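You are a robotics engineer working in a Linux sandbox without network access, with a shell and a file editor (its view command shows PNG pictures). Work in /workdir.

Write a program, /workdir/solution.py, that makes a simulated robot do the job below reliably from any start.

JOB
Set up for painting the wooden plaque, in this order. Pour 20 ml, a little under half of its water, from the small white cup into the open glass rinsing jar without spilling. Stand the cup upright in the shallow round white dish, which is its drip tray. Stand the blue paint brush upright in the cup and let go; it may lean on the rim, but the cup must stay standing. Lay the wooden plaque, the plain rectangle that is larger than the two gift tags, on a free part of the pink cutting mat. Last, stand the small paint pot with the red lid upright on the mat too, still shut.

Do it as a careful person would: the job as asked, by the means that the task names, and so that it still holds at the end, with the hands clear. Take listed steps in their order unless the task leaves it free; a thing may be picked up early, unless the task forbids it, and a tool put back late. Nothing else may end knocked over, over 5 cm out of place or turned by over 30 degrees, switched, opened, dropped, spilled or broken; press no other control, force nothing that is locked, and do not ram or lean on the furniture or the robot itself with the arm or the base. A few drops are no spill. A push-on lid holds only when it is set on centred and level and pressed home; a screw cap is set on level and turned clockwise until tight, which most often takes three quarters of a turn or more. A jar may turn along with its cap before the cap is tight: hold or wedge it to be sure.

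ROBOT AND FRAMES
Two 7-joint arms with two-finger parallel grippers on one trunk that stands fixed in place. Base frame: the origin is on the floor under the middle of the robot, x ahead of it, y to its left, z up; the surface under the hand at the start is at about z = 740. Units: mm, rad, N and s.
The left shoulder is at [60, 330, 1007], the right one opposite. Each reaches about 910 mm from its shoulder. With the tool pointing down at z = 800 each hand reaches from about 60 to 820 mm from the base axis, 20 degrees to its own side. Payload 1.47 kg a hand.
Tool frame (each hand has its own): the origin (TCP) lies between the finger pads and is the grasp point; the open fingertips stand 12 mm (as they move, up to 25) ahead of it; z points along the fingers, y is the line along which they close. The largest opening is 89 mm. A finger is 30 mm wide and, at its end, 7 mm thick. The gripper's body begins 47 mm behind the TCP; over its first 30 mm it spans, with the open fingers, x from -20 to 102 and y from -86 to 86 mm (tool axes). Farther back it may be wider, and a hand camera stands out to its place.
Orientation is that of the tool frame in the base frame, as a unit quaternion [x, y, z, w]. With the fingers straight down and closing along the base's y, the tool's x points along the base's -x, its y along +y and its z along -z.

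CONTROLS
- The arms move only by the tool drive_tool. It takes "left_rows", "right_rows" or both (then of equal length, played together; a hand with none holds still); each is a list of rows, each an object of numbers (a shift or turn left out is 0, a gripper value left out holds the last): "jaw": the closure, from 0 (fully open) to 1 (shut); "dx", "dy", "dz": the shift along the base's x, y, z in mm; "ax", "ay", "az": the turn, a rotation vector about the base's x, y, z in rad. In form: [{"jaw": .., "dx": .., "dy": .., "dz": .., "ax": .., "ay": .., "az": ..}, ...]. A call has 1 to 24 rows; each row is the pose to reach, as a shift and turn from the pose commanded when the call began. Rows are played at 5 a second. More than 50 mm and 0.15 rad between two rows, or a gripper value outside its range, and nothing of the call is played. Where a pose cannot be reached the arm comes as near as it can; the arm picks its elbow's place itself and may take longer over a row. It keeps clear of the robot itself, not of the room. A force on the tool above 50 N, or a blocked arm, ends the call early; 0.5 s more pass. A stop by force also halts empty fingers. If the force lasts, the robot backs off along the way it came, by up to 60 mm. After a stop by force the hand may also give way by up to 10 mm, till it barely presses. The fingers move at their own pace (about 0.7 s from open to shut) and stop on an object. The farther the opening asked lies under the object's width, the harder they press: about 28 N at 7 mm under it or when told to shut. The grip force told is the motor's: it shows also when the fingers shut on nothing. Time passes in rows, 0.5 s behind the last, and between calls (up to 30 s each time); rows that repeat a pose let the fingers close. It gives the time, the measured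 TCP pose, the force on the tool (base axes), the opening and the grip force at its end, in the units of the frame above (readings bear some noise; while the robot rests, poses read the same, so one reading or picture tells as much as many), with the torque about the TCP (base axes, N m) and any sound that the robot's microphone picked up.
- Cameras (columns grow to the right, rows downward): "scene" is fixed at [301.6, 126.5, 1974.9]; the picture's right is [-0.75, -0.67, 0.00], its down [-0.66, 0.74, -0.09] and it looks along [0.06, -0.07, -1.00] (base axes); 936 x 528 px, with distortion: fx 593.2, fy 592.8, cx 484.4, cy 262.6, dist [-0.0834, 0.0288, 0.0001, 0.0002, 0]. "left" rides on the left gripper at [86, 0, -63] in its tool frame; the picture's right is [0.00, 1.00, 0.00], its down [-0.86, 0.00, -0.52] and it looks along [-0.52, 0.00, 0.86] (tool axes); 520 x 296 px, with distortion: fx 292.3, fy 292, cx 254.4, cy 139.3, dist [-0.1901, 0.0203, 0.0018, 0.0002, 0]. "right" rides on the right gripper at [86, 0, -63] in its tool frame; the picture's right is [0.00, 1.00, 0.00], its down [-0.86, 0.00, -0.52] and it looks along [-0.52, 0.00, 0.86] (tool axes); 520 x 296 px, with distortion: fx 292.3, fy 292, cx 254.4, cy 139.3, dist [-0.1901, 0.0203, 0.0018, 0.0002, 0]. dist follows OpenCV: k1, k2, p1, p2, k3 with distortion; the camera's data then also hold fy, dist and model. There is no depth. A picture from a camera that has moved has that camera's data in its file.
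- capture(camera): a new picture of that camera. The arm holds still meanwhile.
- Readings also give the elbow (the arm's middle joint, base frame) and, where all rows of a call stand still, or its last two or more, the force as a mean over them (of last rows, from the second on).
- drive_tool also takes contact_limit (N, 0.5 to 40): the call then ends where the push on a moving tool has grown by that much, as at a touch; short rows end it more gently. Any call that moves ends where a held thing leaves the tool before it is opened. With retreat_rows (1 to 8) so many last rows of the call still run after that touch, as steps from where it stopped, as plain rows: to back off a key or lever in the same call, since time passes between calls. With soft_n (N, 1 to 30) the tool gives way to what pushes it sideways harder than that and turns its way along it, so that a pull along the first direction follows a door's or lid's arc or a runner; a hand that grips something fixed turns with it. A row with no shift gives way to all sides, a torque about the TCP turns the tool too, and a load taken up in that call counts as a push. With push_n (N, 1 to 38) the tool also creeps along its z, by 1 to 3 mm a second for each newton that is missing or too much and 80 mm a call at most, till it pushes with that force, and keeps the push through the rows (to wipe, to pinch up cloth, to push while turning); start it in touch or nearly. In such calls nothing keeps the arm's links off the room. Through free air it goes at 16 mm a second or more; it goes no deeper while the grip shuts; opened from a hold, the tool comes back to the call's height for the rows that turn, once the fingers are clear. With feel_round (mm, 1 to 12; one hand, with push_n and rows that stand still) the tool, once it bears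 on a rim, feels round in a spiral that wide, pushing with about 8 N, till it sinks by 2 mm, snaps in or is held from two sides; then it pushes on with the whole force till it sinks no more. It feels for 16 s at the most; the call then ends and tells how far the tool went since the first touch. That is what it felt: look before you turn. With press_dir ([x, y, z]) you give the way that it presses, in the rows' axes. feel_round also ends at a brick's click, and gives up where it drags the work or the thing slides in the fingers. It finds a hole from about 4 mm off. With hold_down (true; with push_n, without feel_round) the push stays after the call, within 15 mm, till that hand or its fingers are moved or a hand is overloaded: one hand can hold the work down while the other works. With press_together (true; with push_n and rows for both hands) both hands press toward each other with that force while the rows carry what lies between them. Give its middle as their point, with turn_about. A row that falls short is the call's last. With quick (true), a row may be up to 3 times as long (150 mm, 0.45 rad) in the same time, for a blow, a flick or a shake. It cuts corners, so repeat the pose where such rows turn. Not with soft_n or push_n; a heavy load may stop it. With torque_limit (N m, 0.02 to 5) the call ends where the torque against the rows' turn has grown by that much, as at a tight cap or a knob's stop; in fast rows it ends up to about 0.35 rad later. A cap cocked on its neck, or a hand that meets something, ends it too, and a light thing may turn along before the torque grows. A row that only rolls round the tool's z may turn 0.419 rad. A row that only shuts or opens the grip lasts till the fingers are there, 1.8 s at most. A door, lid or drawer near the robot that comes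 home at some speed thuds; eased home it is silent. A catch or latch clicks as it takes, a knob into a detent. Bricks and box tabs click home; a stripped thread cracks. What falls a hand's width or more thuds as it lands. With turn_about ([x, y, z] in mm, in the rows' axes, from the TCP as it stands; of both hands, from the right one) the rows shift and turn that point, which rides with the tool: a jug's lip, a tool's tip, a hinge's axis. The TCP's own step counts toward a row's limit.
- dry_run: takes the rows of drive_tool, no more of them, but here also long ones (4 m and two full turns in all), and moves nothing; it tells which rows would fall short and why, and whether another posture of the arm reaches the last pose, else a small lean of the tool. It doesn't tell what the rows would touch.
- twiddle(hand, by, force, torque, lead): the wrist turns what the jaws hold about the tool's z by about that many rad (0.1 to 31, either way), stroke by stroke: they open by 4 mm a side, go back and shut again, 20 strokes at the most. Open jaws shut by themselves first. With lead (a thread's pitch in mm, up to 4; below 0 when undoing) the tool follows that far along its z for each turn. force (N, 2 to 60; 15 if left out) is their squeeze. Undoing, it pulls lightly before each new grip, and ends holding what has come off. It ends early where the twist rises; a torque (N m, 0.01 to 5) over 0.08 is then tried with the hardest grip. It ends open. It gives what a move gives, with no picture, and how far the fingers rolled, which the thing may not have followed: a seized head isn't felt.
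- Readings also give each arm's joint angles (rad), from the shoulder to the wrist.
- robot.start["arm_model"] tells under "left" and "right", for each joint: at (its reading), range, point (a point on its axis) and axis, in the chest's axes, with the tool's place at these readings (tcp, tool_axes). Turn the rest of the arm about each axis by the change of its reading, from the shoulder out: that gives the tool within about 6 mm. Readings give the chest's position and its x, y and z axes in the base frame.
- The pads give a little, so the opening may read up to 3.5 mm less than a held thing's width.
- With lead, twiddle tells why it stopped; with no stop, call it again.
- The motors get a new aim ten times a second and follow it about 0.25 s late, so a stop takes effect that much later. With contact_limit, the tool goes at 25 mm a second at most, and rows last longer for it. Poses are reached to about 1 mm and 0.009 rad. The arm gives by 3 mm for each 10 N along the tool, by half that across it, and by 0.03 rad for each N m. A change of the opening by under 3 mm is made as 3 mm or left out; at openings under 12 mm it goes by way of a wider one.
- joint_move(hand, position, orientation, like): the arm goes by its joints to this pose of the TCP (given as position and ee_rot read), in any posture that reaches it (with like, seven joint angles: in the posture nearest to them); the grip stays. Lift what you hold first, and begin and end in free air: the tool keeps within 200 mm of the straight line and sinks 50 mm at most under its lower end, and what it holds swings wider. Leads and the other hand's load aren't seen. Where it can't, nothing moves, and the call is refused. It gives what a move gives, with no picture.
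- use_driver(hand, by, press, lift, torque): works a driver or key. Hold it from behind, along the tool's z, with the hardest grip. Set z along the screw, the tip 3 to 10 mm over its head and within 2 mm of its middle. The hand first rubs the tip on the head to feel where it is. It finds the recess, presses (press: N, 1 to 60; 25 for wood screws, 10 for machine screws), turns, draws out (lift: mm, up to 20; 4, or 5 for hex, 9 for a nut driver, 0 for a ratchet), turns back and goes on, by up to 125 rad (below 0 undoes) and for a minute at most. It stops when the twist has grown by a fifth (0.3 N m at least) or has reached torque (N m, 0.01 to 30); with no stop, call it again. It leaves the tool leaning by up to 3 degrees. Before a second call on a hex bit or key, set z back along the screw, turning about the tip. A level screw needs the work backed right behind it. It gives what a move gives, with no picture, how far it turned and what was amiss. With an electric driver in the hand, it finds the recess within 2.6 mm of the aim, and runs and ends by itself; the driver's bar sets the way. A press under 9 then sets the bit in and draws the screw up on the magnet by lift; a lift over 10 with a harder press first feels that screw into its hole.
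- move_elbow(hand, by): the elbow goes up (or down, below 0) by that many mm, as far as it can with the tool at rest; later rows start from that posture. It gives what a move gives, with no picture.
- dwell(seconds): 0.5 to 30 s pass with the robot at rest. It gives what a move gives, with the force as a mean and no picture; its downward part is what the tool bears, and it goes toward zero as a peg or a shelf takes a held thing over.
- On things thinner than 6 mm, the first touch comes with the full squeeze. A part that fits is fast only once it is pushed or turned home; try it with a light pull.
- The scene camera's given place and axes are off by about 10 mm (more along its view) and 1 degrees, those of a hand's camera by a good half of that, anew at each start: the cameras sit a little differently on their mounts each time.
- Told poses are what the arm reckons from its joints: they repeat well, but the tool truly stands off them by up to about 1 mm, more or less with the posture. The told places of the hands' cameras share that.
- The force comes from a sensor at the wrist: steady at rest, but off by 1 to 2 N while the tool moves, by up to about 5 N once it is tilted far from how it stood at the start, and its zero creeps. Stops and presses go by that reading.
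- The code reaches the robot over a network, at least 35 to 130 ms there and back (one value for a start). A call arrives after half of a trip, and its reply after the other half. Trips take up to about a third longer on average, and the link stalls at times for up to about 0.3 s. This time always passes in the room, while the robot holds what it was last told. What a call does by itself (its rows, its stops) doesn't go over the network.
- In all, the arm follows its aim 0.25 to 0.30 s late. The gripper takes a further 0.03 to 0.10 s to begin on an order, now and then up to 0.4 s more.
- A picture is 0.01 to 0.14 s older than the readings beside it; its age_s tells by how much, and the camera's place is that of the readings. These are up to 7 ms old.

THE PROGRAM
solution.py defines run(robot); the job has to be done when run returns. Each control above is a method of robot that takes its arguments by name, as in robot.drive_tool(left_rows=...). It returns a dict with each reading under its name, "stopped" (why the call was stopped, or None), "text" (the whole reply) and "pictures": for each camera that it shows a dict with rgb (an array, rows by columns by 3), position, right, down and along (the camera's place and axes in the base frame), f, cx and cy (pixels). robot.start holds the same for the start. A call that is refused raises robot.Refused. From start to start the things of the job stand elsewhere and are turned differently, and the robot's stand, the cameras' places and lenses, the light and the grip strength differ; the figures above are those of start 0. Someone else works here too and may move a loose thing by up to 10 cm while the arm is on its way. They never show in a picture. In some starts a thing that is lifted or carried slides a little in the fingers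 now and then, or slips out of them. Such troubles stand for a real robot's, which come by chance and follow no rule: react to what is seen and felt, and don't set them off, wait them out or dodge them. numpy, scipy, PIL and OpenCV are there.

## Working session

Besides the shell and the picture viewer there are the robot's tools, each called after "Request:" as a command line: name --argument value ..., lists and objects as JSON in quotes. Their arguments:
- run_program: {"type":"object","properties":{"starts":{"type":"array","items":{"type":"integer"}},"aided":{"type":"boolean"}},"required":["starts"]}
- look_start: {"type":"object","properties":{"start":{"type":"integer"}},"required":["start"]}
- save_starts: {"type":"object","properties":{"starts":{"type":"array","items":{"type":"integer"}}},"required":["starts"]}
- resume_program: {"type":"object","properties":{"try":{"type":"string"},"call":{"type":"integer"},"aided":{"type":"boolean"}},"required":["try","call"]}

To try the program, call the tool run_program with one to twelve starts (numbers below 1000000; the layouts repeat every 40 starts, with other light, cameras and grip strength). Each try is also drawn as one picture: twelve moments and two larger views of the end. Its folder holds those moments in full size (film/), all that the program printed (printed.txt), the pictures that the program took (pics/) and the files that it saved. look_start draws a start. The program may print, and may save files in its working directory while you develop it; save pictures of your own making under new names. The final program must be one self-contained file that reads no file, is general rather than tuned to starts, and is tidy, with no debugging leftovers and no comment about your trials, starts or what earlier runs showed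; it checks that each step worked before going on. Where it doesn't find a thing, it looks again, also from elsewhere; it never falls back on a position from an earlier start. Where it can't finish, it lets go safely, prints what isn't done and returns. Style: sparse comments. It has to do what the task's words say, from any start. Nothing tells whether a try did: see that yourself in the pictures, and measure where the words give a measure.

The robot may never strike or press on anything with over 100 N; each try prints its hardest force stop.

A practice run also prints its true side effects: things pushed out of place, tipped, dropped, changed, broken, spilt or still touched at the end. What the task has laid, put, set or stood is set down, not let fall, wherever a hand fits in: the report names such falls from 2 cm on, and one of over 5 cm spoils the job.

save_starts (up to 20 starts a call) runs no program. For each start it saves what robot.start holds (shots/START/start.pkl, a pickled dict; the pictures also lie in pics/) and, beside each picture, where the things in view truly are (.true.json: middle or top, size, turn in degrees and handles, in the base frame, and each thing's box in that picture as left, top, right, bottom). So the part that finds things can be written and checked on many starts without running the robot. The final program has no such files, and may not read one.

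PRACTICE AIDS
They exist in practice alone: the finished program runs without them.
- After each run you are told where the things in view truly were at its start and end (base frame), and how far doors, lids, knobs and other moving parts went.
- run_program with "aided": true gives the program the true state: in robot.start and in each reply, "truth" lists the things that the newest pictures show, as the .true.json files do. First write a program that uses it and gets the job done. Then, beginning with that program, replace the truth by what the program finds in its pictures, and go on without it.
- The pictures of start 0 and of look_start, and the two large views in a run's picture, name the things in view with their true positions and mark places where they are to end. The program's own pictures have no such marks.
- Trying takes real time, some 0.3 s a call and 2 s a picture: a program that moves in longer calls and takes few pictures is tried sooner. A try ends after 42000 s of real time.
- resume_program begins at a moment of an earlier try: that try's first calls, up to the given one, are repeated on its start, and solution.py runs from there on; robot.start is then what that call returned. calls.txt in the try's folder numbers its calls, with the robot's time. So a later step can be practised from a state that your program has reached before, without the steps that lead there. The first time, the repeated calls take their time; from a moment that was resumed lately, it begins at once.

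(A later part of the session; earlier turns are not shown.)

```bash
mkdir -p /workdir/dev; cd /workdir/dev; cat > xlib.py <<'E'
import time, pickle, json
import numpy as np, cv2
from scipy.spatial.transform import Rotation as Rot
np.set_printoptions(precision=2, suppress=True, linewidth=200)
DOWN = np.diag([-1., 1., -1.])
CAM = np.array([86., 0, -63])
def rv(v): return Rot.from_rotvec(v).as_matrix()
def tool(yaw, lean=0.):
    return rv([0,0,yaw]) @ DOWN @ rv([0,lean,0])
class X:
    def __init__(s, robot):
        s.r=robot; s.last=robot.start; s.n=0; s.shots=[]
    def pose(s,h):
        return np.array(s.last[h+'_position']), Rot.from_quat(s.last[h+'_ee_rot']).as_matrix()
    def rows(s,h,p,R,jaw=None,step=45,astep=0.13):
        p0,R0=s.pose(h)
        d=np.array(p)-p0; w=Rot.from_matrix(R@R0.T).as_rotvec()
        n=max(1,int(np.ceil(max(np.linalg.norm(d)/step,np.linalg.norm(w)/astep))))
        rows=[]
        for i in range(1,min(n,24)+1):
            r=dict(zip(['dx','dy','dz','ax','ay','az'],[float(x) for x in np.r_[d,w]*i/n]))
            if jaw is not None: r['jaw']=jaw
            rows.append(r)
        return rows,n
    def go(s,h,p,R=None,jaw=None,step=45,astep=0.13,**kw):
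        if R is None: R=s.pose(h)[1]
        for _ in range(10):
            rows,n=s.rows(h,p,R,jaw,step,astep)
            s.last=s.r.drive_tool(**{h+'_rows':rows},**kw)
            if n<=24 or s.last['stopped']: break
        q,Q=s.pose(h)
        print('go',h,np.array(p),'err',q-p,round(Rot.from_matrix(Q@R.T).magnitude(),4),s.last['stopped'],'F',s.last[h+'_ft_force'],'w',s.last[h+'_width'],'t',s.last['time_s'],list(s.last['pictures']))
        return s.last
    def jaw(s,h,j,n=3):
        s.last=s.r.drive_tool(**{h+'_rows':[{'jaw':j}]*n}); print('jaw',j,s.last[h+'_width'],s.last[h+'_grip_force'],s.last['stopped'])
    def cap(s,c,tag=''):
        s.last=s.r.capture(camera=c); p=s.last['pictures'][c]
        s.shots.append((tag,c,p,{k:v for k,v in s.last.items() if k not in('pictures','text')}))
        return p
    def save(s):
        pickle.dump(s.shots,open('shots.pkl','wb'))
    def look(s,h,target,dist,yaw,lean):
        R=tool(yaw,lean); al=R@np.array([-.5168,0,.8562])
        s.go(h,np.array(target)-al*dist-R@CAM,R)
        return s.cap(h)
def truth(rep):
    T={}
    for t in rep['truth']: T.setdefault(t['name'],t)
    return T
E
cat > t1.py <<'E'
def run(robot):
    x=X(robot)
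    print(robot.start.keys()); print(robot.start['truth'])
    T=truth(robot.start)
    cup=np.array(T['cup of clean water']['centre'])
    x.look('right',cup,200,0,-0.5)
    print(x.last['text'])
    x.look('right',cup+[0,0,30],125,0,-0.54)
    x.look('right',cup+[0,0,30],125,0,-0.3)
    x.look('right',cup+[0,0,30],150,0,0.0)
    x.go('right',x.pose('right')[0]+[0,0,100])
    print(x.last['text'])
    x.look('right',T['bead dish']['centre'],200,0,-0.3)
    x.look('right',T['rinsing jar']['centre'],220,0,-0.3)
    x.go('right',[420,-300,1000],tool(0))
    x.look('left',T['paint brush']['centre'],220,0,-0.5)
    x.look('left',T['wooden plaque']['centre'],200,0,-0.5)
    x.look('left',T['paint pot']['centre'],200,0,0)
    x.look('left',[700,200,740],300,0,0)
    r=robot.dwell(seconds=5); print(r['text'])
    r=robot.dry_run(left_rows=[{'dx':300}]); print(r)
    x.save()
E
cat xlib.py t1.py > ../solution.py
```

```text
(no output)
```

Request:
run_program --starts '[0]' --aided true

```text
start 0: the program crashed; ended at 2 s after 2 calls; force stops 0; side effects: none; picture: runs/003_start0/film.png
truly, at the start (base frame, mm): cup of clean water middle [316.0, -384.0, 770.0], turned 141.0 degrees; rinsing jar middle [350.0, -24.0, 782.0], turned 100.0 degrees; bead dish middle [520.0, -200.0, 752.0], turned -90.0 degrees; paint brush middle [360.0, 177.0, 745.0], turned -148.0 degrees; water cup top [316.0, -384.0, 744.0], turned 141.0 degrees; wooden plaque middle [391.0, 422.0, 743.0], turned 37.0 degrees; pink cutting mat top [750.0, 300.0, 742.0], turned -90.0 degrees; paint pot middle [510.0, 0.0, 760.0], turned -90.0 degrees; paint pot lid middle [510.0, 0.0, 776.0], turned -90.0 degrees; wooden gift tag middle [615.0, -200.0, 741.0], turned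 -96.0 degrees; wooden gift tag middle [610.0, -295.0, 741.0], turned -85.0 degrees; paper folding stick middle [635.0, -75.0, 743.0], turned -4.0 degrees; paper strip middle [650.0, 36.0, 740.0], its own corners [[552.0, 72.0, 740.0], [745.0, -10.0, 740.0], [749.0, -1.0, 740.0], [556.0, 81.0, 740.0]], 100% lying open; glue stick cap middle [755.0, -65.0, 816.0], turned -90.0 degrees
truly, at the end (base frame, mm): cup of clean water middle [316.0, -384.0, 770.0], turned 141.0 degrees; rinsing jar middle [350.0, -24.0, 782.0], turned 100.0 degrees; bead dish middle [520.0, -200.0, 752.0], turned -90.0 degrees; paint brush middle [360.0, 177.0, 745.0], turned -148.0 degrees; water cup top [316.0, -384.0, 744.0], turned 141.0 degrees; wooden plaque middle [391.0, 422.0, 743.0], turned 37.0 degrees; pink cutting mat top [750.0, 300.0, 742.0], turned -90.0 degrees; paint pot middle [510.0, 0.0, 760.0], turned -90.0 degrees; paint pot lid middle [510.0, 0.0, 776.0], turned -90.0 degrees; wooden gift tag middle [610.0, -295.0, 741.0], turned -85.0 degrees; wooden gift tag middle [615.0, -200.0, 741.0], turned -96.0 degrees; paper strip middle [650.0, 36.0, 740.0], its own corners [[552.0, 72.0, 740.0], [745.0, -10.0, 740.0], [749.0, -1.0, 740.0], [556.0, 81.0, 740.0]], 100% lying open
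me': 'water cup', 'top': [316.0, -384.0, 744.0], 'size': [26.0, 26.0], 'yaw': 141.0}, {'name': 'wooden plaque', 'centre': [391.0, 422.0, 743.0], 'size': [100.0, 65.0, 6.0], 'yaw': 37.0, 'tilt': 0, 'foot_top_z': [740.0, 746.0]}, {'name': 'pink cutting mat', 'top': [750.0, 300.0, 742.0], 'size': [420.0, 280.0], 'yaw': -90.0}, {'name': 'paint pot', 'centre': [510.0, 0.0, 760.0], 'size': [48.0, 48.0, 40.0], 'yaw': -90.0, 'tilt': 0, 'foot_top_z': [740.0, 780.0]}, {'name': 'paint pot lid', 'centre': [510.0, 0.0, 776.0], 'size': [53.0, 53.0, 12.0], 'yaw': -90.0, 'tilt': 0, 'foot_top_z': [770.0, 782.0]}, {'name': 'wooden gift tag', 'centre': [615.0, -200.0, 741.0], 'size': [80.0, 45.0, 3.0], 'yaw': -96.0, 'tilt': 0, 'foot_top_z': [740.0, 743.0]}, {'name': 'wooden gift tag', 'centre': [610.0, -295.0, 741.0], 'size': [80.0, 45.0, 3.0], 'yaw': -85.0, 'tilt': 0, 'foot_top_z': [740.0, 743.0]}, {'name': 'paper folding stick', 'centre': [635.0, -75.0, 743.0], 'size': [150.0, 25.0, 7.0], 'yaw': -4.0, 'tilt': 3, 'foot_top_z': [739.0, 748.0]}, {'name': 'paper strip', 'centre': [650.0, 36.0, 740.0], 'corners': [[749.0, -1.0, 740.0], [556.0, 81.0, 740.0], [552.0, 72.0, 740.0], [745.0, -10.0, 740.0]], 'top_z': 740.0, 'own_corners': [[552.0, 72.0, 740.0], [745.0, -10.0, 740.0], [749.0, -1.0, 740.0], [556.0, 81.0, 740.0]], 'lies_open': 1.0}, {'name': 'glue stick cap', 'centre': [755.0, -65.0, 816.0], 'size': [24.0, 24.0, 27.0], 'yaw': -90.0, 'tilt': 0, 'foot_top_z': [802.0, 829.0]}]
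go right [ 248.87 -384.    856.67] err [32.83 36.   42.73] 0.0954 None F [0.3, 0.4, 0.4] w 88.8 t 2.3 []
taken
Traceback (most recent call last):
  File "solution.py", line 57, in run
    x.look('right',cup+[0,0,30],125,0,-0.54)
    ~~~~~~^^^^^^^^^^^^^^^^^^^^^^^^^^^^^^^^^^
  File "solution.py", line 44, in look
    s.go(h,np.array(target)-al*dist-R@CAM,R)
    ~~~~^^^^^^^^^^^^^^^^^^^^^^^^^^^^^^^^^^^^
  File "solution.py", line 28, in go
    rows,n=s.rows(h,p,R,jaw,step,astep)
           ~~~~~~^^^^^^^^^^^^^^^^^^^^^^
  File "solution.py", line 16, in rows
    p0,R0=s.pose(h)
          ~~~~~~^^^
  File "solution.py", line 14, in pose
    return np.array(s.last[h+'_position']), Rot.from_quat(s.last[h+'_ee_rot']).as_matrix()
                    ~~~~~~^^^^^^^^^^^^^^^
KeyError: 'right_position'
```

```bash
cd /workdir/dev; sed -i "s/s.last=s.r.capture(camera=c); p=s.last\['pictures'\]\[c\]/p=s.r.capture(camera=c)['pictures'][c]/" xlib.py
sed -i "s/,0,-0\./,0,0./" t1.py; sed -i "s/    print(robot.start.keys()); print(robot.start\['truth'\])//" t1.py; cat xlib.py t1.py > ../solution.py; ls -R ../runs/003_start0; cat ../runs/003_start0/calls.txt
```

```text
../runs/003_start0:
calls.txt
film
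film.png
pics
printed.txt
solution.py

../runs/003_start0/film:
00_0s.png
01_0s.png
02_0s.png
03_0s.png
04_0s.png
05_0s.png
06_2s.png
07_2s.png
08_2s.png
09_2s.png
10_2s.png
11_2s.png

../runs/003_start0/pics:
000_left.json
000_left.png
000_right.json
000_right.png
000_scene.json
000_scene.png
002_right.json
002_right.png
1 2.3 s drive_tool
2 2.3 s capture
```

Request:
run_program --starts '[0]' --aided true

```text
start 0: the program ran to its end; ended at 30 s after 24 calls; force stops 0; side effects: none; picture: runs/004_start0/film.png
truly, at the start (base frame, mm): cup of clean water middle [316.0, -384.0, 770.0], turned 141.0 degrees; rinsing jar middle [350.0, -24.0, 782.0], turned 100.0 degrees; bead dish middle [520.0, -200.0, 752.0], turned -90.0 degrees; paint brush middle [360.0, 177.0, 745.0], turned -148.0 degrees; water cup top [316.0, -384.0, 744.0], turned 141.0 degrees; wooden plaque middle [391.0, 422.0, 743.0], turned 37.0 degrees; pink cutting mat top [750.0, 300.0, 742.0], turned -90.0 degrees; paint pot middle [510.0, 0.0, 760.0], turned -90.0 degrees; paint pot lid middle [510.0, 0.0, 776.0], turned -90.0 degrees; wooden gift tag middle [615.0, -200.0, 741.0], turned -96.0 degrees; wooden gift tag middle [610.0, -295.0, 741.0], turned -85.0 degrees; paper folding stick middle [635.0, -75.0, 743.0], turned -4.0 degrees; paper strip middle [650.0, 36.0, 740.0], its own corners [[552.0, 72.0, 740.0], [745.0, -10.0, 740.0], [749.0, -1.0, 740.0], [556.0, 81.0, 740.0]], 100% lying open; glue stick cap middle [755.0, -65.0, 816.0], turned -90.0 degrees
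truly, at the end (base frame, mm): cup of clean water middle [316.0, -384.0, 770.0], turned 141.0 degrees; rinsing jar middle [350.0, -24.0, 782.0], turned 100.0 degrees; bead dish middle [520.0, -200.0, 752.0], turned -90.0 degrees; paint brush middle [360.0, 177.0, 745.0], turned -148.0 degrees; water cup top [316.0, -384.0, 744.0], turned 141.0 degrees; wooden plaque middle [391.0, 422.0, 743.0], turned 37.0 degrees; pink cutting mat top [750.0, 300.0, 742.0], turned -90.0 degrees; paint pot middle [510.0, 0.0, 760.0], turned -90.0 degrees; perforated card middle [743.0, 296.0, 744.0], its own corners [[672.0, 399.0, 742.0], [664.0, 199.0, 742.0], [814.0, 193.0, 742.0], [822.0, 393.0, 742.0]], 100% lying open; cutting mat middle [750.0, 300.0, 741.0], turned -90.0 degrees; paper strip middle [650.0, 36.0, 740.0], its own corners [[552.0, 72.0, 740.0], [745.0, -10.0, 740.0], [749.0, -1.0, 740.0], [556.0, 81.0, 740.0]], 100% lying open; paint pot lid middle [510.0, 0.0, 776.0], turned -90.0 degrees; glue stick cap middle [755.0, -65.0, 816.0], turned -90.0 degrees; wooden gift tag middle [610.0, -295.0, 741.0], turned -85.0 degrees; glue stick middle [755.0, -65.0, 778.0], turned -90.0 degrees; paper folding stick middle [635.0, -75.0, 743.0], turned -4.0 degrees
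', 'centre': [316.0, -384.0, 770.0], 'size': [40.0, 40.0, 60.0], 'yaw': 141.0, 'tilt': 0, 'foot_top_z': [740.0, 800.0]}, {'name': 'rinsing jar', 'centre': [350.0, -24.0, 782.0], 'size': [72.0, 72.0, 85.0], 'yaw': 100.0, 'tilt': 0, 'foot_top_z': [740.0, 825.0]}, {'name': 'bead dish', 'centre': [520.0, -200.0, 752.0], 'size': [110.0, 110.0, 24.0], 'yaw': -90.0, 'tilt': 0, 'foot_top_z': [740.0, 764.0]}, {'name': 'paint brush', 'centre': [360.0, 177.0, 745.0], 'size': [184.0, 10.0, 10.0], 'yaw': -148.0, 'tilt': 0, 'foot_top_z': [739.0, 750.0]}, {'name': 'water cup', 'top': [316.0, -384.0, 744.0], 'size': [26.0, 26.0], 'yaw': 141.0}, {'name': 'wooden plaque', 'centre': [391.0, 422.0, 743.0], 'size': [100.0, 65.0, 6.0], 'yaw': 37.0, 'tilt': 0, 'foot_top_z': [740.0, 746.0]}, {'name': 'pink cutting mat', 'top': [750.0, 300.0, 742.0], 'size': [420.0, 280.0], 'yaw': -90.0}, {'name': 'paint pot', 'centre': [510.0, 0.0, 760.0], 'size': [48.0, 48.0, 40.0], 'yaw': -90.0, 'tilt': 0, 'foot_top_z': [740.0, 780.0]}, {'name': 'perforated card', 'centre': [743.0, 296.0, 744.0], 'corners': [[822.0, 393.0, 742.0], [672.0, 399.0, 742.0], [664.0, 199.0, 742.0], [814.0, 193.0, 742.0]], 'top_z': 745.0, 'own_corners': [[672.0, 399.0, 742.0], [664.0, 199.0, 742.0], [814.0, 193.0, 742.0], [822.0, 393.0, 742.0]], 'lies_open': 1.0}, {'name': 'cutting mat', 'centre': [750.0, 300.0, 741.0], 'size': [450.0, 310.0, 2.0], 'yaw': -90.0, 'tilt': 0, 'foot_top_z': [740.0, 742.0]}, {'name': 'paper strip', 'centre': [650.0, 36.0, 740.0], 'corners': [[749.0, -1.0, 740.0], [556.0, 81.0, 740.0], [552.0, 72.0, 740.0], [745.0, -10.0, 740.0]], 'top_z': 740.0, 'own_corners': [[552.0, 72.0, 740.0], [745.0, -10.0, 740.0], [749.0, -1.0, 740.0], [556.0, 81.0, 740.0]], 'lies_open': 1.0}, {'name': 'paint pot lid', 'centre':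 [510.0, 0.0, 776.0], 'size': [53.0, 53.0, 12.0], 'yaw': -90.0, 'tilt': 0, 'foot_top_z': [770.0, 782.0]}, {'name': 'glue stick cap', 'centre': [755.0, -65.0, 816.0], 'size': [24.0, 24.0, 27.0], 'yaw': -90.0, 'tilt': 0, 'foot_top_z': [802.0, 829.0]}, {'name': 'wooden gift tag', 'centre': [610.0, -295.0, 741.0], 'size': [80.0, 45.0, 3.0], 'yaw': -85.0, 'tilt': 0, 'foot_top_z': [740.0, 743.0]}, {'name': 'glue stick', 'centre': [755.0, -65.0, 778.0], 'size': [23.0, 23.0, 77.0], 'yaw': -90.0, 'tilt': 0, 'foot_top_z': [740.0, 817.0]}, {'name': 'paper folding stick', 'centre': [635.0, -75.0, 743.0], 'size': [150.0, 25.0, 7.0], 'yaw': -4.0, 'tilt': 3, 'foot_top_z': [739.0, 748.0]}], 'pictures': {}}
```

```bash
cd /workdir; cut -c1-330 runs/004_start0/printed.txt; ls runs/004_start0 runs/004_start0/pics; cat > dev/mont.py <<'E'
import sys,cv2,numpy as np
out,cols,sc=sys.argv[1],int(sys.argv[2]),float(sys.argv[3])
ims=[cv2.imread(f) for f in sys.argv[4:]]
ims=[cv2.resize(i,None,fx=sc,fy=sc,interpolation=cv2.INTER_CUBIC if sc>1 else cv2.INTER_AREA) for i in ims]
H=max(i.shape[0] for i in ims);W=max(i.shape[1] for i in ims)
ims=[cv2.copyMakeBorder(i,0,H-i.shape[0],0,W-i.shape[1],0) for i in ims]
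for i,f in zip(ims,sys.argv[4:]): cv2.putText(i,'/'.join(f.split('/')[-3:]).replace('pics/',''),(3,12),0,0.4,(0,255,255),1)
while len(ims)%cols: ims.append(ims[0]*0)
cv2.imwrite(out,np.vstack([np.hstack(ims[i:i+cols]) for i in range(0,len(ims),cols)]))
E
python3 dev/mont.py /tmp/a.png 3 1.2 $(ls runs/004_start0/pics/*.png | grep -v 000_)
```

```text
go right [ 352.66 -384.    873.31] err [-0.36  0.4  -0.01] 0.0054 None F [-0.4, 0.4, -0.3] w 88.8 t 2.0 []
time_s: 2.0
left_position: [427.0, 178.7, 1060.5]
left_ee_rot: [0.0, 1.0, 0.0, 0.0]
left_ft_force: [0.2, 0.0, 0.1]
left_torque: [0.0, 0.02, 0.0]
left_width: 88.8
left_grip_force: 0.0
left_joint angles: [1.419, -0.454, -0.829, 2.047, -0.333, 1.422, -2.447]
left_elbow: [83.9, 432.1, 1285.9]
right_position: [352.3, -383.6, 873.3]
right_ee_rot: [-0.002, 0.969, 0.001, -0.249]
right_ft_force: [-0.4, 0.4, -0.3]
right_torque: [-0.06, -0.02, 0.03]
right_width: 88.8
right_grip_force: 0.0
right_joint angles: [1.45, -0.574, -1.48, 2.314, -0.501, 1.48, -2.805]
right_elbow: [93.0, -489.8, 1256.0]
right joints allow a turn about the tool's z of: [6.283, -1.047]
chest position: [-0.2, -0.1, 1007.0]
chest axes: [[1.0, 0.0, 0.0], [0.0, 1.0, 0.0], [0.0, 0.0, 1.0]]
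go right [ 356.99 -384.    826.76] err [ 0.91 -0.4  -0.16] 0.0057 None F [-0.5, 0.4, -0.2] w 88.8 t 3.1 []
go right [ 349.45 -384.    835.73] err [-0.65  0.1   0.57] 0.0035 None F [-0.3, 0.1, -0.5] w 88.8 t 4.3 []
go right [ 324.48 -384.    865.43] err [ 0.32  0.2  -0.33] 0.0063 None F [0.2, 0.1, 0.0] w 88.8 t 5.6 []
go right [ 324.8 -383.8  965.1] err [-0.4 -0.2  0.3] 0.0 None F [0.2, 0.2, -0.4] w 88.8 t 6.8 []
time_s: 6.8
left_position: [427.1, 178.4, 1060.7]
left_ee_rot: [0.0, 1.0, 0.0, 0.0]
left_ft_force: [0.1, 0.1, 0.0]
left_torque: [-0.03, 0.0, -0.01]
left_width: 88.8
left_grip_force: 0.1
left_joint angles: [1.419, -0.454, -0.829, 2.046, -0.333, 1.422, -2.449]
left_elbow: [83.9, 431.1, 1286.0]
right_position: [324.4, -384.0, 965.4]
right_ee_rot: [-0.001, 1.0, 0.0, 0.003]
right_ft_force: [0.2, 0.2, -0.4]
right_torque: [-0.02, 0.05, 0.01]
right_width: 88.8
right_grip_force: 0.0
right_joint angles: [0.764, -1.03, -0.733, 2.613, -0.618, 1.44, -2.724]
right_elbow: [-82.0, -515.1, 1192.0]
right joints allow a turn about the tool's z of: [6.283, -1.047]
chest position: [-0.2, -0.1, 1007.0]
chest axes: [[1.0, 0.0, 0.0], [0.0, 1.0, 0.0], [0.0, 0.0, 1.0]]
go right [ 535.4  -200.    860.54] err [ 0.1  -0.5   0.16] 0.0089 None F [-0.1, 0.2, -0.3] w 88.8 t 9.9 []
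go right [360.59 -24.   909.95] err [ 1.11  0.2  -0.85] 0.009 None F [-0.3, 0.0, -0.2] w 88.8 t 12.6 []
go right [ 420 -300 1000] err [-0.4  1.1  0.4] 0.006 None F [0.0, -0.3, -0.3] w 88.8 t 15.4 []
go left [395.8 177.  868.3] err [-0.1  0.7  0.3] 0.0058 None F [-0.7, 0.1, 0.3] w 88.8 t 17.2 []
go left [427.66 422.   846.31] err [-0.16 -0.1  -0.21] 0.0059 None F [-0.7, 0.2, -0.1] w 88.8 t 19.3 []
go left [492.64   0.   868.24] err [ 0.96 -0.4  -0.64] 0.006 None F [0.3, 0.6, -0.1] w 88.8 t 22.0 []
go left [630.96 200.   933.86] err [-0.76 -0.5   1.14] 0.0035 None F [0.0, -0.2, 0.0] w 88.8 t 23.8 []
time_s: 29.4
left_position: [630.1, 199.8, 934.7]
left_ee_rot: [0.0, 1.0, 0.0, 0.001]
left_ft_force: [0.0, 0.3, 0.0]
left_mean force: [-0.12, 0.21, -0.06]
left_torque: [-0.05, -0.01, -0.01]
left_width: 88.8
left_grip_force: 0.1
left_joint angles: [-0.464, 0.578, 0.894, 1.576, -0.471, 1.216, -2.625]
left_elbow: [245.8, 377.1, 1235.1]
right_position: [419.5, -298.7, 1000.3]
right_ee_rot: [0.0, 1.0, 0.0, -0.003]
right_ft_force: [0.2, 0.2, 0.2]
right_mean force: [0.11, 0.07, 0.07]
right_torque: [-0.03, 0.04, 0.01]
right_width: 88.8
right_grip_force: 0.0
right_joint angles: [1.325, -0.785, -0.948, 2.281, -0.616, 1.424, -2.491]
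right_elbow: [55.9, -520.0, 1236.1]
chest position: [-0.2, -0.1, 1007.0]
chest axes: [[1.0, 0.0, 0.0], [0.0, 1.0, 0.0], [0.0, 0.0, 1.0]]
{'stopped': None, 'text': 'left hand would fall short: row 1 (row 1: the arm is stretched; short by 181.0 mm and 0.0 rad; no clear posture reaches the last pose from here)', 'left hand would fall short': 'row 1 (row 1: the arm is stretched; short by 181.0 mm and 0.0 rad; no clear posture reaches the last pose from here)', 'truth
runs/004_start0:
calls.txt
film
film.png
pics
printed.txt
shots.pkl
solution.py

runs/004_start0/pics:
000_left.json
000_left.png
000_right.json
000_right.png
000_scene.json
000_scene.png
002_right.json
002_right.png
004_right.json
004_right.png
006_right.json
006_right.png
009_right.json
009_right.png
012_right.json
012_right.png
015_right.json
015_right.png
018_left.json
018_left.png
021_left.json
021_left.png
023_left.json
023_left.png
025_left.json
025_left.png
```

View /tmp/a.png

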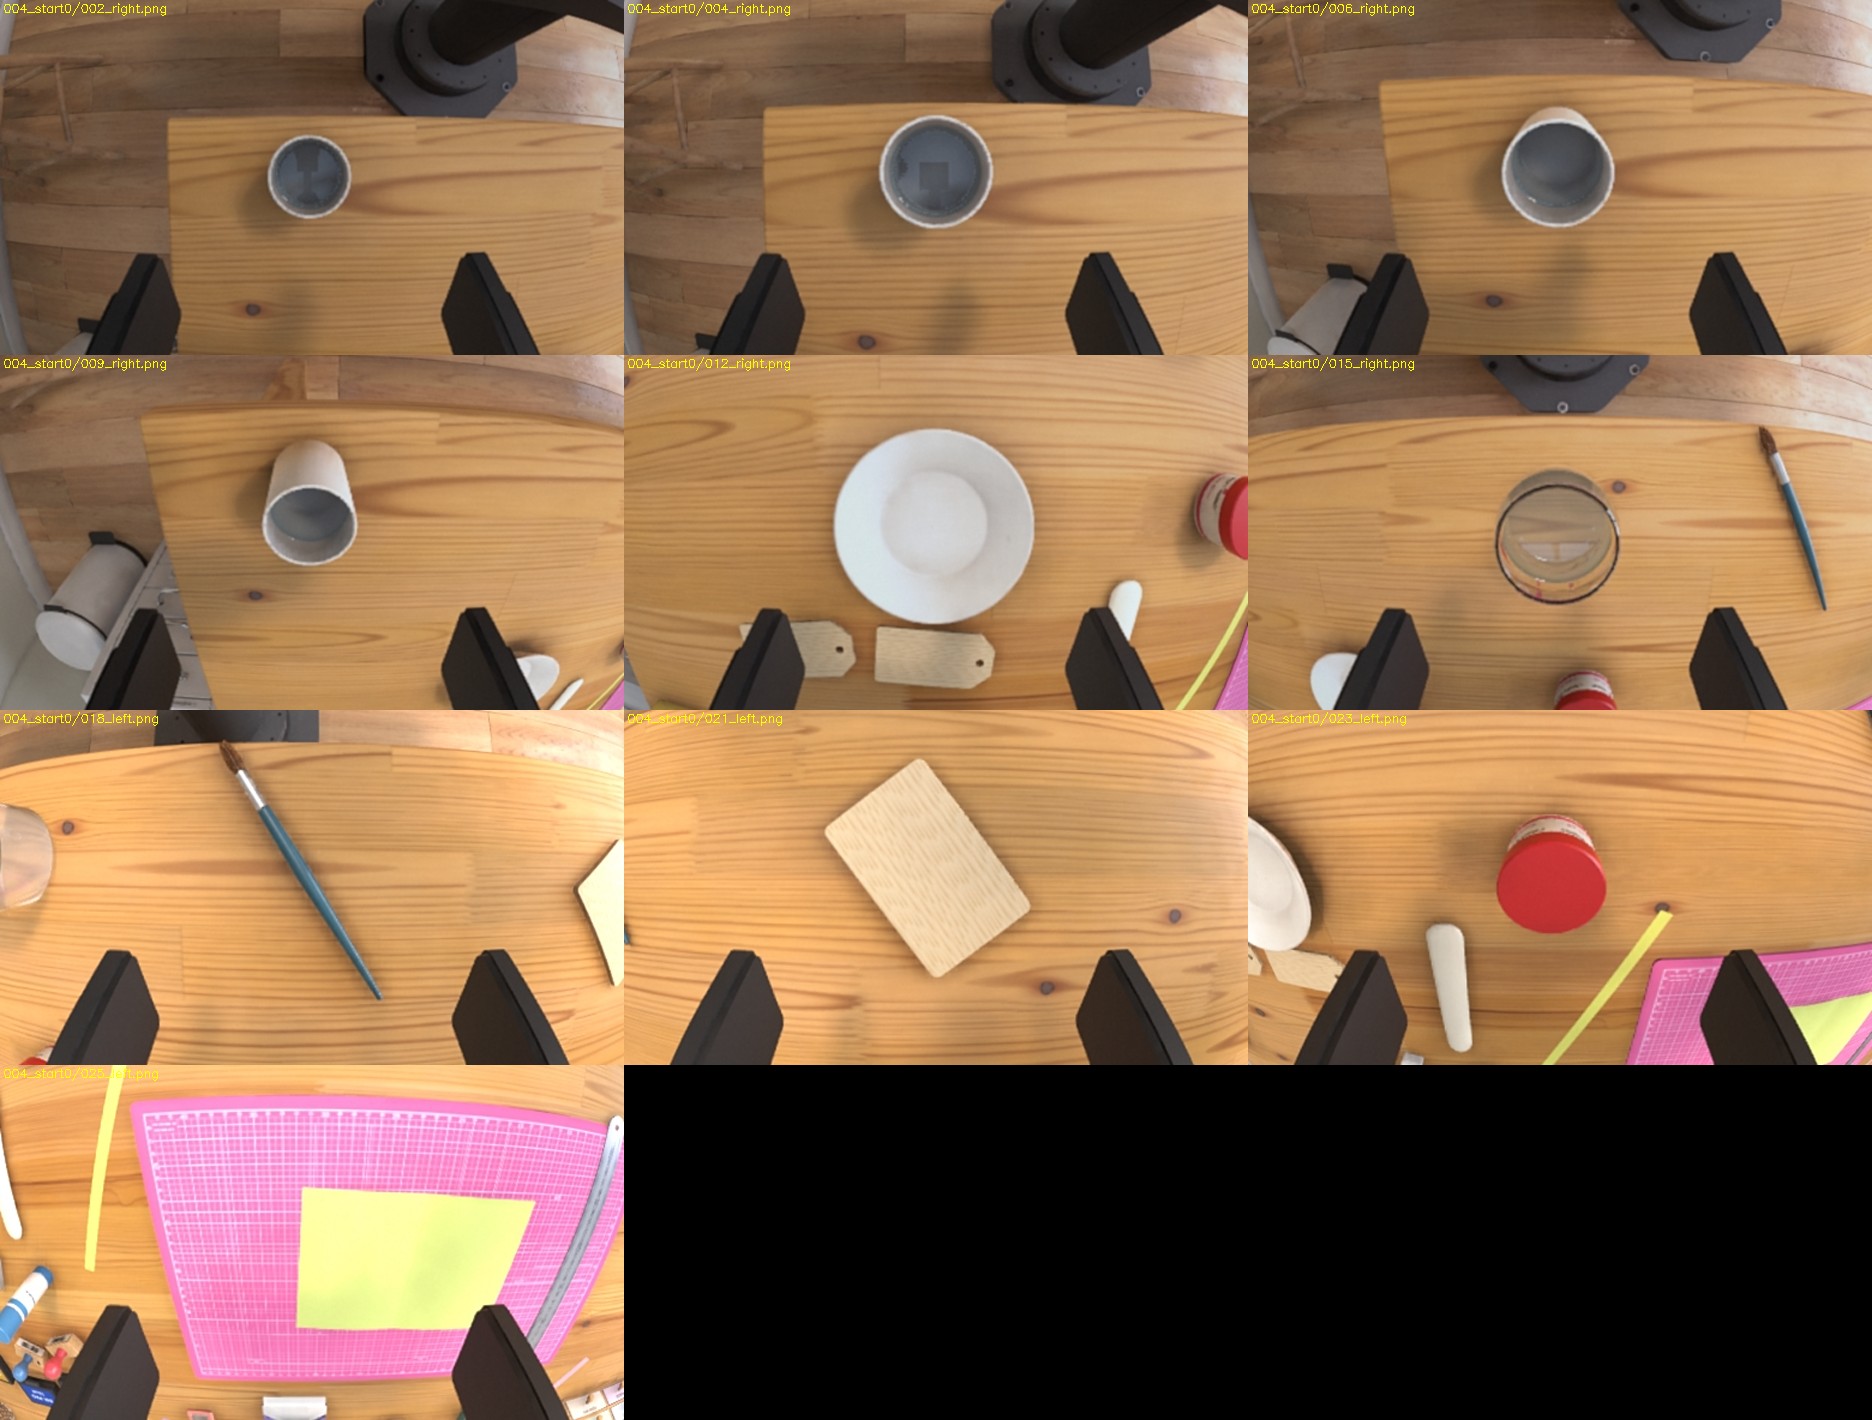

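View /workdir/runs/004_start0/film.png

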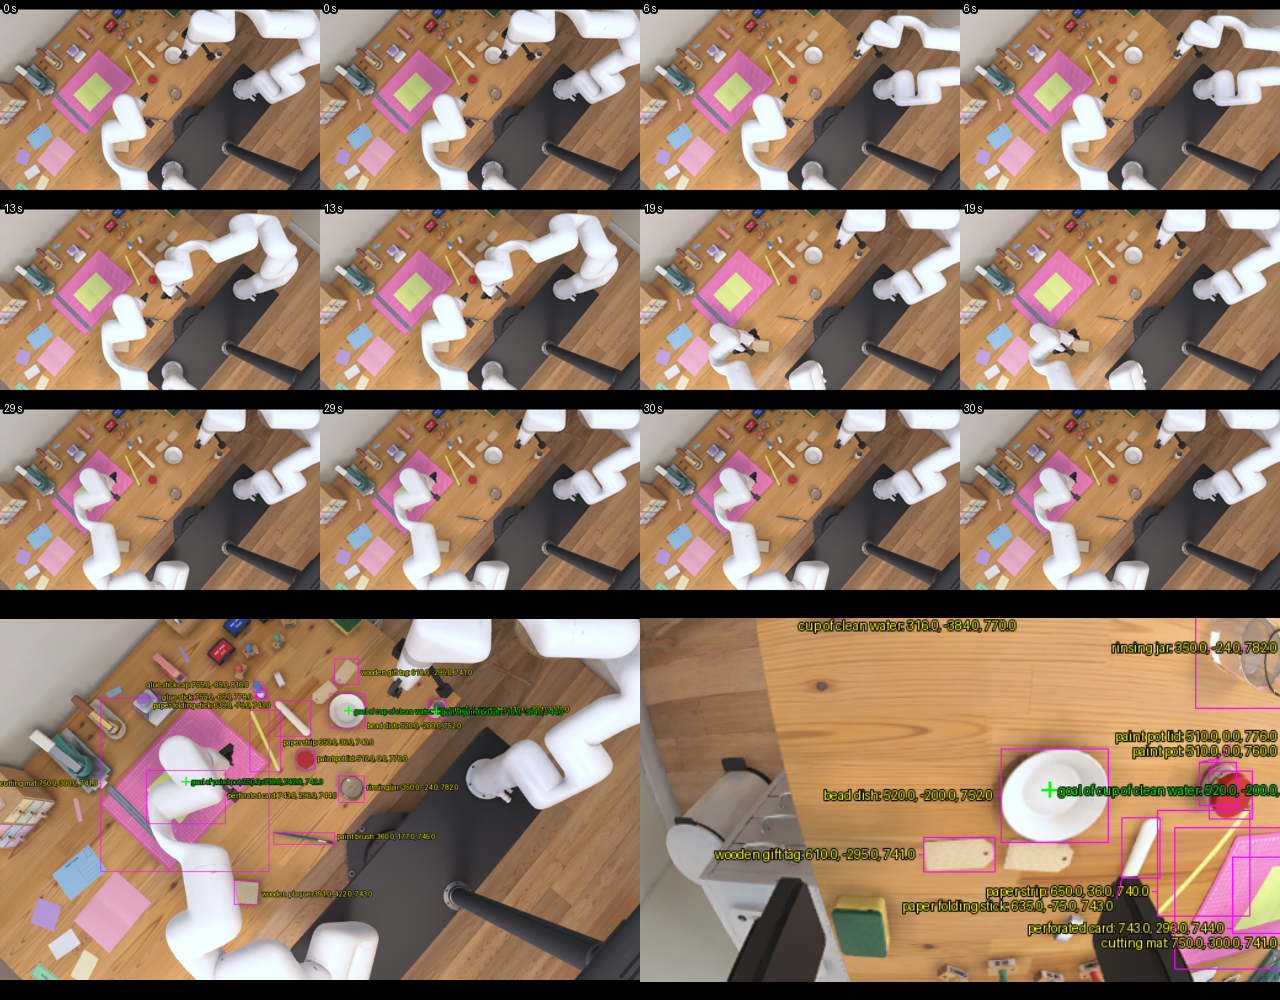

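```bash
cd /workdir; python3 -c "
import cv2,numpy as np
fs=[('002_right',258,148),('004_right',260,143),('006_right',259,142),('009_right',258,130),('015_right',258,150)]
ims=[]
for f,x,y in fs:
    i=cv2.imread(f'runs/004_start0/pics/{f}.png')[y-65:y+65,x-65:x+65]
    ims.append(cv2.resize(i,None,fx=4.5,fy=4.5,interpolation=cv2.INTER_CUBIC))
ims.append(ims[0]*0)
cv2.imwrite('/tmp/a.png',np.vstack([np.hstack(ims[:3]),np.hstack(ims[3:])]))
"
```

```text
(no output)
```

View /tmp/a.png

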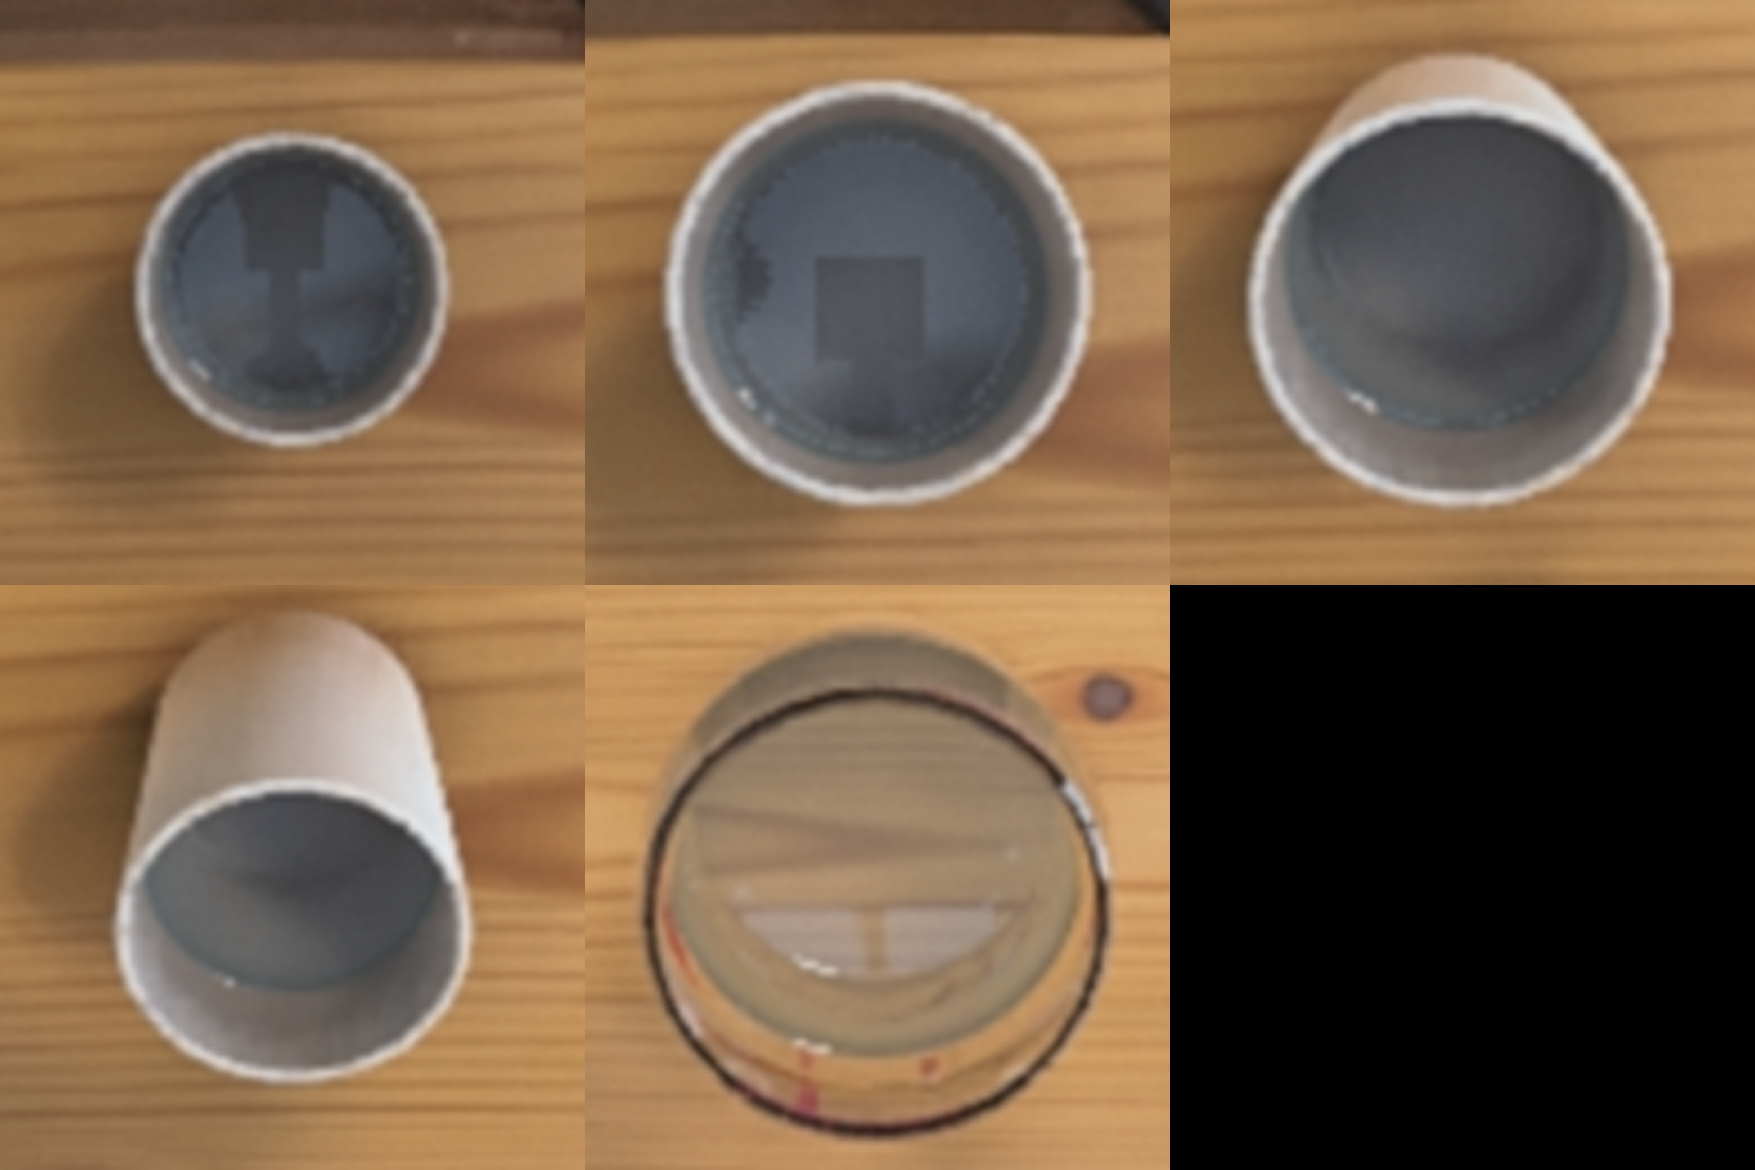

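```bash
cd /workdir/dev; cat > t2.py <<'E'
def run(robot):
    x=X(robot)
    T=truth(robot.start)
    cup=np.array(T['cup of clean water']['centre']); jar=np.array(T['rinsing jar']['centre']); dish=np.array(T['bead dish']['centre'])
    def st():
        t=truth(x.last).get('cup of clean water'); print('   cup',t)
    x.go('left',[420,300,1050],tool(0))
    yaw=-1.2; lam=0.7
    rim=cup+[0,0,30]
    x.go('right',rim+[0,0,150],tool(yaw,0))
    x.look('right',rim,135,yaw,0.0)
    R=tool(yaw,lam)
    g=rim-[0,0,22]-R[:,2]*5
    x.go('right',g+[0,0,70],R); x.cap('right')
    x.go('right',g,R,step=20); x.cap('right')
    x.jaw('right',1-36/89.); x.cap('right'); st()
    x.go('right',g+[0,0,110],R,step=15); x.cap('right'); st()
    front=rv([0,0,yaw])@np.array([-1.,0,0])
    lipt=R.T@(rim+front*20-g)
    lip=jar+[0,0,42.5+32]-front*12
    x.go('right',lip+[0,0,50]-R@lipt-front*50,R,step=20); x.cap('right'); st()
    x.look('left',jar+[0,0,60],220,0.0+1.9,0)
    for th in [20,30,35,40,45,50,55,60,45,30,0]:
        Rt=tool(yaw,lam-np.radians(th))
        up=50 if th<25 else 0
        x.go('right',lip+[0,0,up]-Rt@lipt,Rt,step=10,astep=0.03)
        print(x.last['text'].count('sound'),[l for l in x.last['text'].split('\n') if 'sound' in l or 'hear' in l])
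        x.cap('right','th%d'%th); x.cap('left','th%d'%th)
        x.last=robot.dwell(seconds=3); print(th,x.last['right_mean force'],x.last['right_ee_rot']); st()
    x.go('left',[420,300,1050],tool(0))
    tg=g-cup+[dish[0],dish[1],781]
    x.go('right',tg+[0,0,100],R,step=20); x.cap('right')
    x.go('right',tg-[0,0,12],R,step=20,contact_limit=4); st()
    x.jaw('right',0)
    x.go('right',tg+[0,0,100],R,step=20); st()
    x.look('right',[dish[0],dish[1],805],135,yaw,0.0)
    x.look('right',[dish[0],dish[1],805],135,yaw,0.2)
    x.save()
E
cat xlib.py t2.py > ../solution.py
```

```text
(no output)
```

Request:
run_program --starts '[0]' --aided true

```text
start 0: the program ran to its end; ended at 134 s after 115 calls; force stops 0; side effects: none; picture: runs/005_start0/film.png
truly, at the start (base frame, mm): cup of clean water middle [316.0, -384.0, 770.0], turned 141.0 degrees; rinsing jar middle [350.0, -24.0, 782.0], turned 100.0 degrees; bead dish middle [520.0, -200.0, 752.0], turned -90.0 degrees; paint brush middle [360.0, 177.0, 745.0], turned -148.0 degrees; water cup top [316.0, -384.0, 744.0], turned 141.0 degrees; wooden plaque middle [391.0, 422.0, 743.0], turned 37.0 degrees; pink cutting mat top [750.0, 300.0, 742.0], turned -90.0 degrees; paint pot middle [510.0, 0.0, 760.0], turned -90.0 degrees; paint pot lid middle [510.0, 0.0, 776.0], turned -90.0 degrees; wooden gift tag middle [615.0, -200.0, 741.0], turned -96.0 degrees; wooden gift tag middle [610.0, -295.0, 741.0], turned -85.0 degrees; paper folding stick middle [635.0, -75.0, 743.0], turned -4.0 degrees; paper strip middle [650.0, 36.0, 740.0], its own corners [[552.0, 72.0, 740.0], [745.0, -10.0, 740.0], [749.0, -1.0, 740.0], [556.0, 81.0, 740.0]], 100% lying open; glue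 stick cap middle [755.0, -65.0, 816.0], turned -90.0 degrees
truly, at the end (base frame, mm): cup of clean water middle [520.0, -200.0, 778.0], turned 137.0 degrees; rinsing jar middle [350.0, -24.0, 782.0], turned 100.0 degrees; bead dish middle [520.0, -200.0, 752.0], turned -90.0 degrees; paint brush middle [360.0, 177.0, 745.0], turned -148.0 degrees; water cup top [520.0, -200.0, 752.0], turned 137.0 degrees; wooden plaque middle [391.0, 422.0, 743.0], turned 37.0 degrees; pink cutting mat top [750.0, 300.0, 742.0], turned -90.0 degrees; paint pot middle [510.0, 0.0, 760.0], turned -90.0 degrees; wooden gift tag middle [615.0, -200.0, 741.0], turned -96.0 degrees; wooden gift tag middle [610.0, -295.0, 741.0], turned -85.0 degrees; paper folding stick middle [635.0, -75.0, 743.0], turned -4.0 degrees; paint pot lid middle [510.0, 0.0, 776.0], turned -90.0 degrees; eraser middle [750.0, -140.0, 745.0], turned -22.0 degrees; glue stick cap middle [755.0, -65.0, 816.0], turned -90.0 degrees; glue stick middle [755.0, -65.0, 778.0], turned -90.0 degrees; green-backed scouring sponge middle [730.0, -425.0, 756.0]
ize': [40.0, 40.0, 60.0], 'yaw': 135.0, 'tilt': 0, 'foot_top_z': [814.0, 875.0]}
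go right [364.26 -60.68 867.52] err [ 16.54 -35.82  23.48] 0.9995 None F [10.7, -28.0, -7.5] w 38.8 t 91.1 []
0 []
60 [10.59, -28.01, -7.51] [0.546, 0.774, 0.184, -0.262]
   cup {'name': 'cup of clean water', 'centre': [381.0, -96.0, 845.0], 'size': [40.0, 40.0, 60.0], 'yaw': 135.0, 'tilt': 0, 'foot_top_z': [814.0, 875.0]}
go right [364.96 -62.47 860.07] err [ 15.84 -34.03  30.93] 0.7378 None F [10.6, -27.8, -7.5] w 38.8 t 105.0 []
0 []
45 [10.56, -28.0, -7.51] [0.546, 0.774, 0.184, -0.262]
   cup {'name': 'cup of clean water', 'centre': [381.0, -96.0, 845.0], 'size': [40.0, 40.0, 60.0], 'yaw': 135.0, 'tilt': 0, 'foot_top_z': [814.0, 875.0]}
go right [364.93 -62.4  852.37] err [ 15.87 -34.1   38.73] 0.4763 None F [10.6, -28.0, -7.6] w 38.8 t 109.5 []
0 []
30 [10.57, -28.01, -7.5] [0.546, 0.774, 0.184, -0.262]
   cup {'name': 'cup of clean water', 'centre': [381.0, -96.0, 845.0], 'size': [40.0, 40.0, 60.0], 'yaw': 135.0, 'tilt': 0, 'foot_top_z': [814.0, 875.0]}
go right [362.76 -56.83 888.32] err [ 18.04 -39.67   2.78] 0.0558 None F [10.5, -28.2, -7.5] w 38.8 t 114.0 []
0 []
0 [10.57, -28.02, -7.53] [0.546, 0.774, 0.184, -0.262]
   cup {'name': 'cup of clean water', 'centre': [381.0, -96.0, 845.0], 'size': [40.0, 40.0, 60.0], 'yaw': 135.0, 'tilt': 0, 'foot_top_z': [814.0, 875.0]}
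go left [ 420  300 1050] err [  0.1 -10.4   0.3] 0.0409 None F [0.2, 0.1, 0.2] w 88.8 t 121.3 []
go right [ 521.17 -203.    892.82] err [ 0.33 -0.2  -0.42] 0.0033 None F [-0.6, 1.5, 0.0] w 38.8 t 123.9 []
go right [ 521.17 -203.    780.82] err [-0.17  0.3  46.18] 0.0033 stopped in row 4 (right hand): the force on the tool changed by as much as was asked; the commanded pose now lies on the row's line, as far along as the tool got F [-0.8, 1.2, -0.1] w 38.8 t 127.5 []
   cup {'name': 'cup of clean water', 'centre': [520.0, -201.0, 779.0], 'size': [40.0, 40.0, 60.0], 'yaw': 137.0, 'tilt': 1, 'foot_top_z': [748.0, 810.0]}
jaw 0 88.8 0.0 None
go right [ 521.17 -203.    892.82] err [0.03 0.2  0.28] 0.0027 None F [-0.7, 1.5, 0.4] w 88.8 t 130.6 []
   cup {'name': 'cup of clean water', 'centre': [520.0, -200.0, 778.0], 'size': [40.0, 40.0, 60.0], 'yaw': 137.0, 'tilt': 0, 'foot_top_z': [748.0, 808.0]}
go right [ 525.88 -215.13  857.59] err [ 0.92 -0.77 -0.39] 0.0072 None F [-0.2, 0.0, 0.0] w 88.8 t 132.4 []
go right [ 529.55 -224.56  853.31] err [0.05 0.46 0.79] 0.0082 None F [-0.1, 0.4, 0.1] w 88.8 t 133.6 []
```

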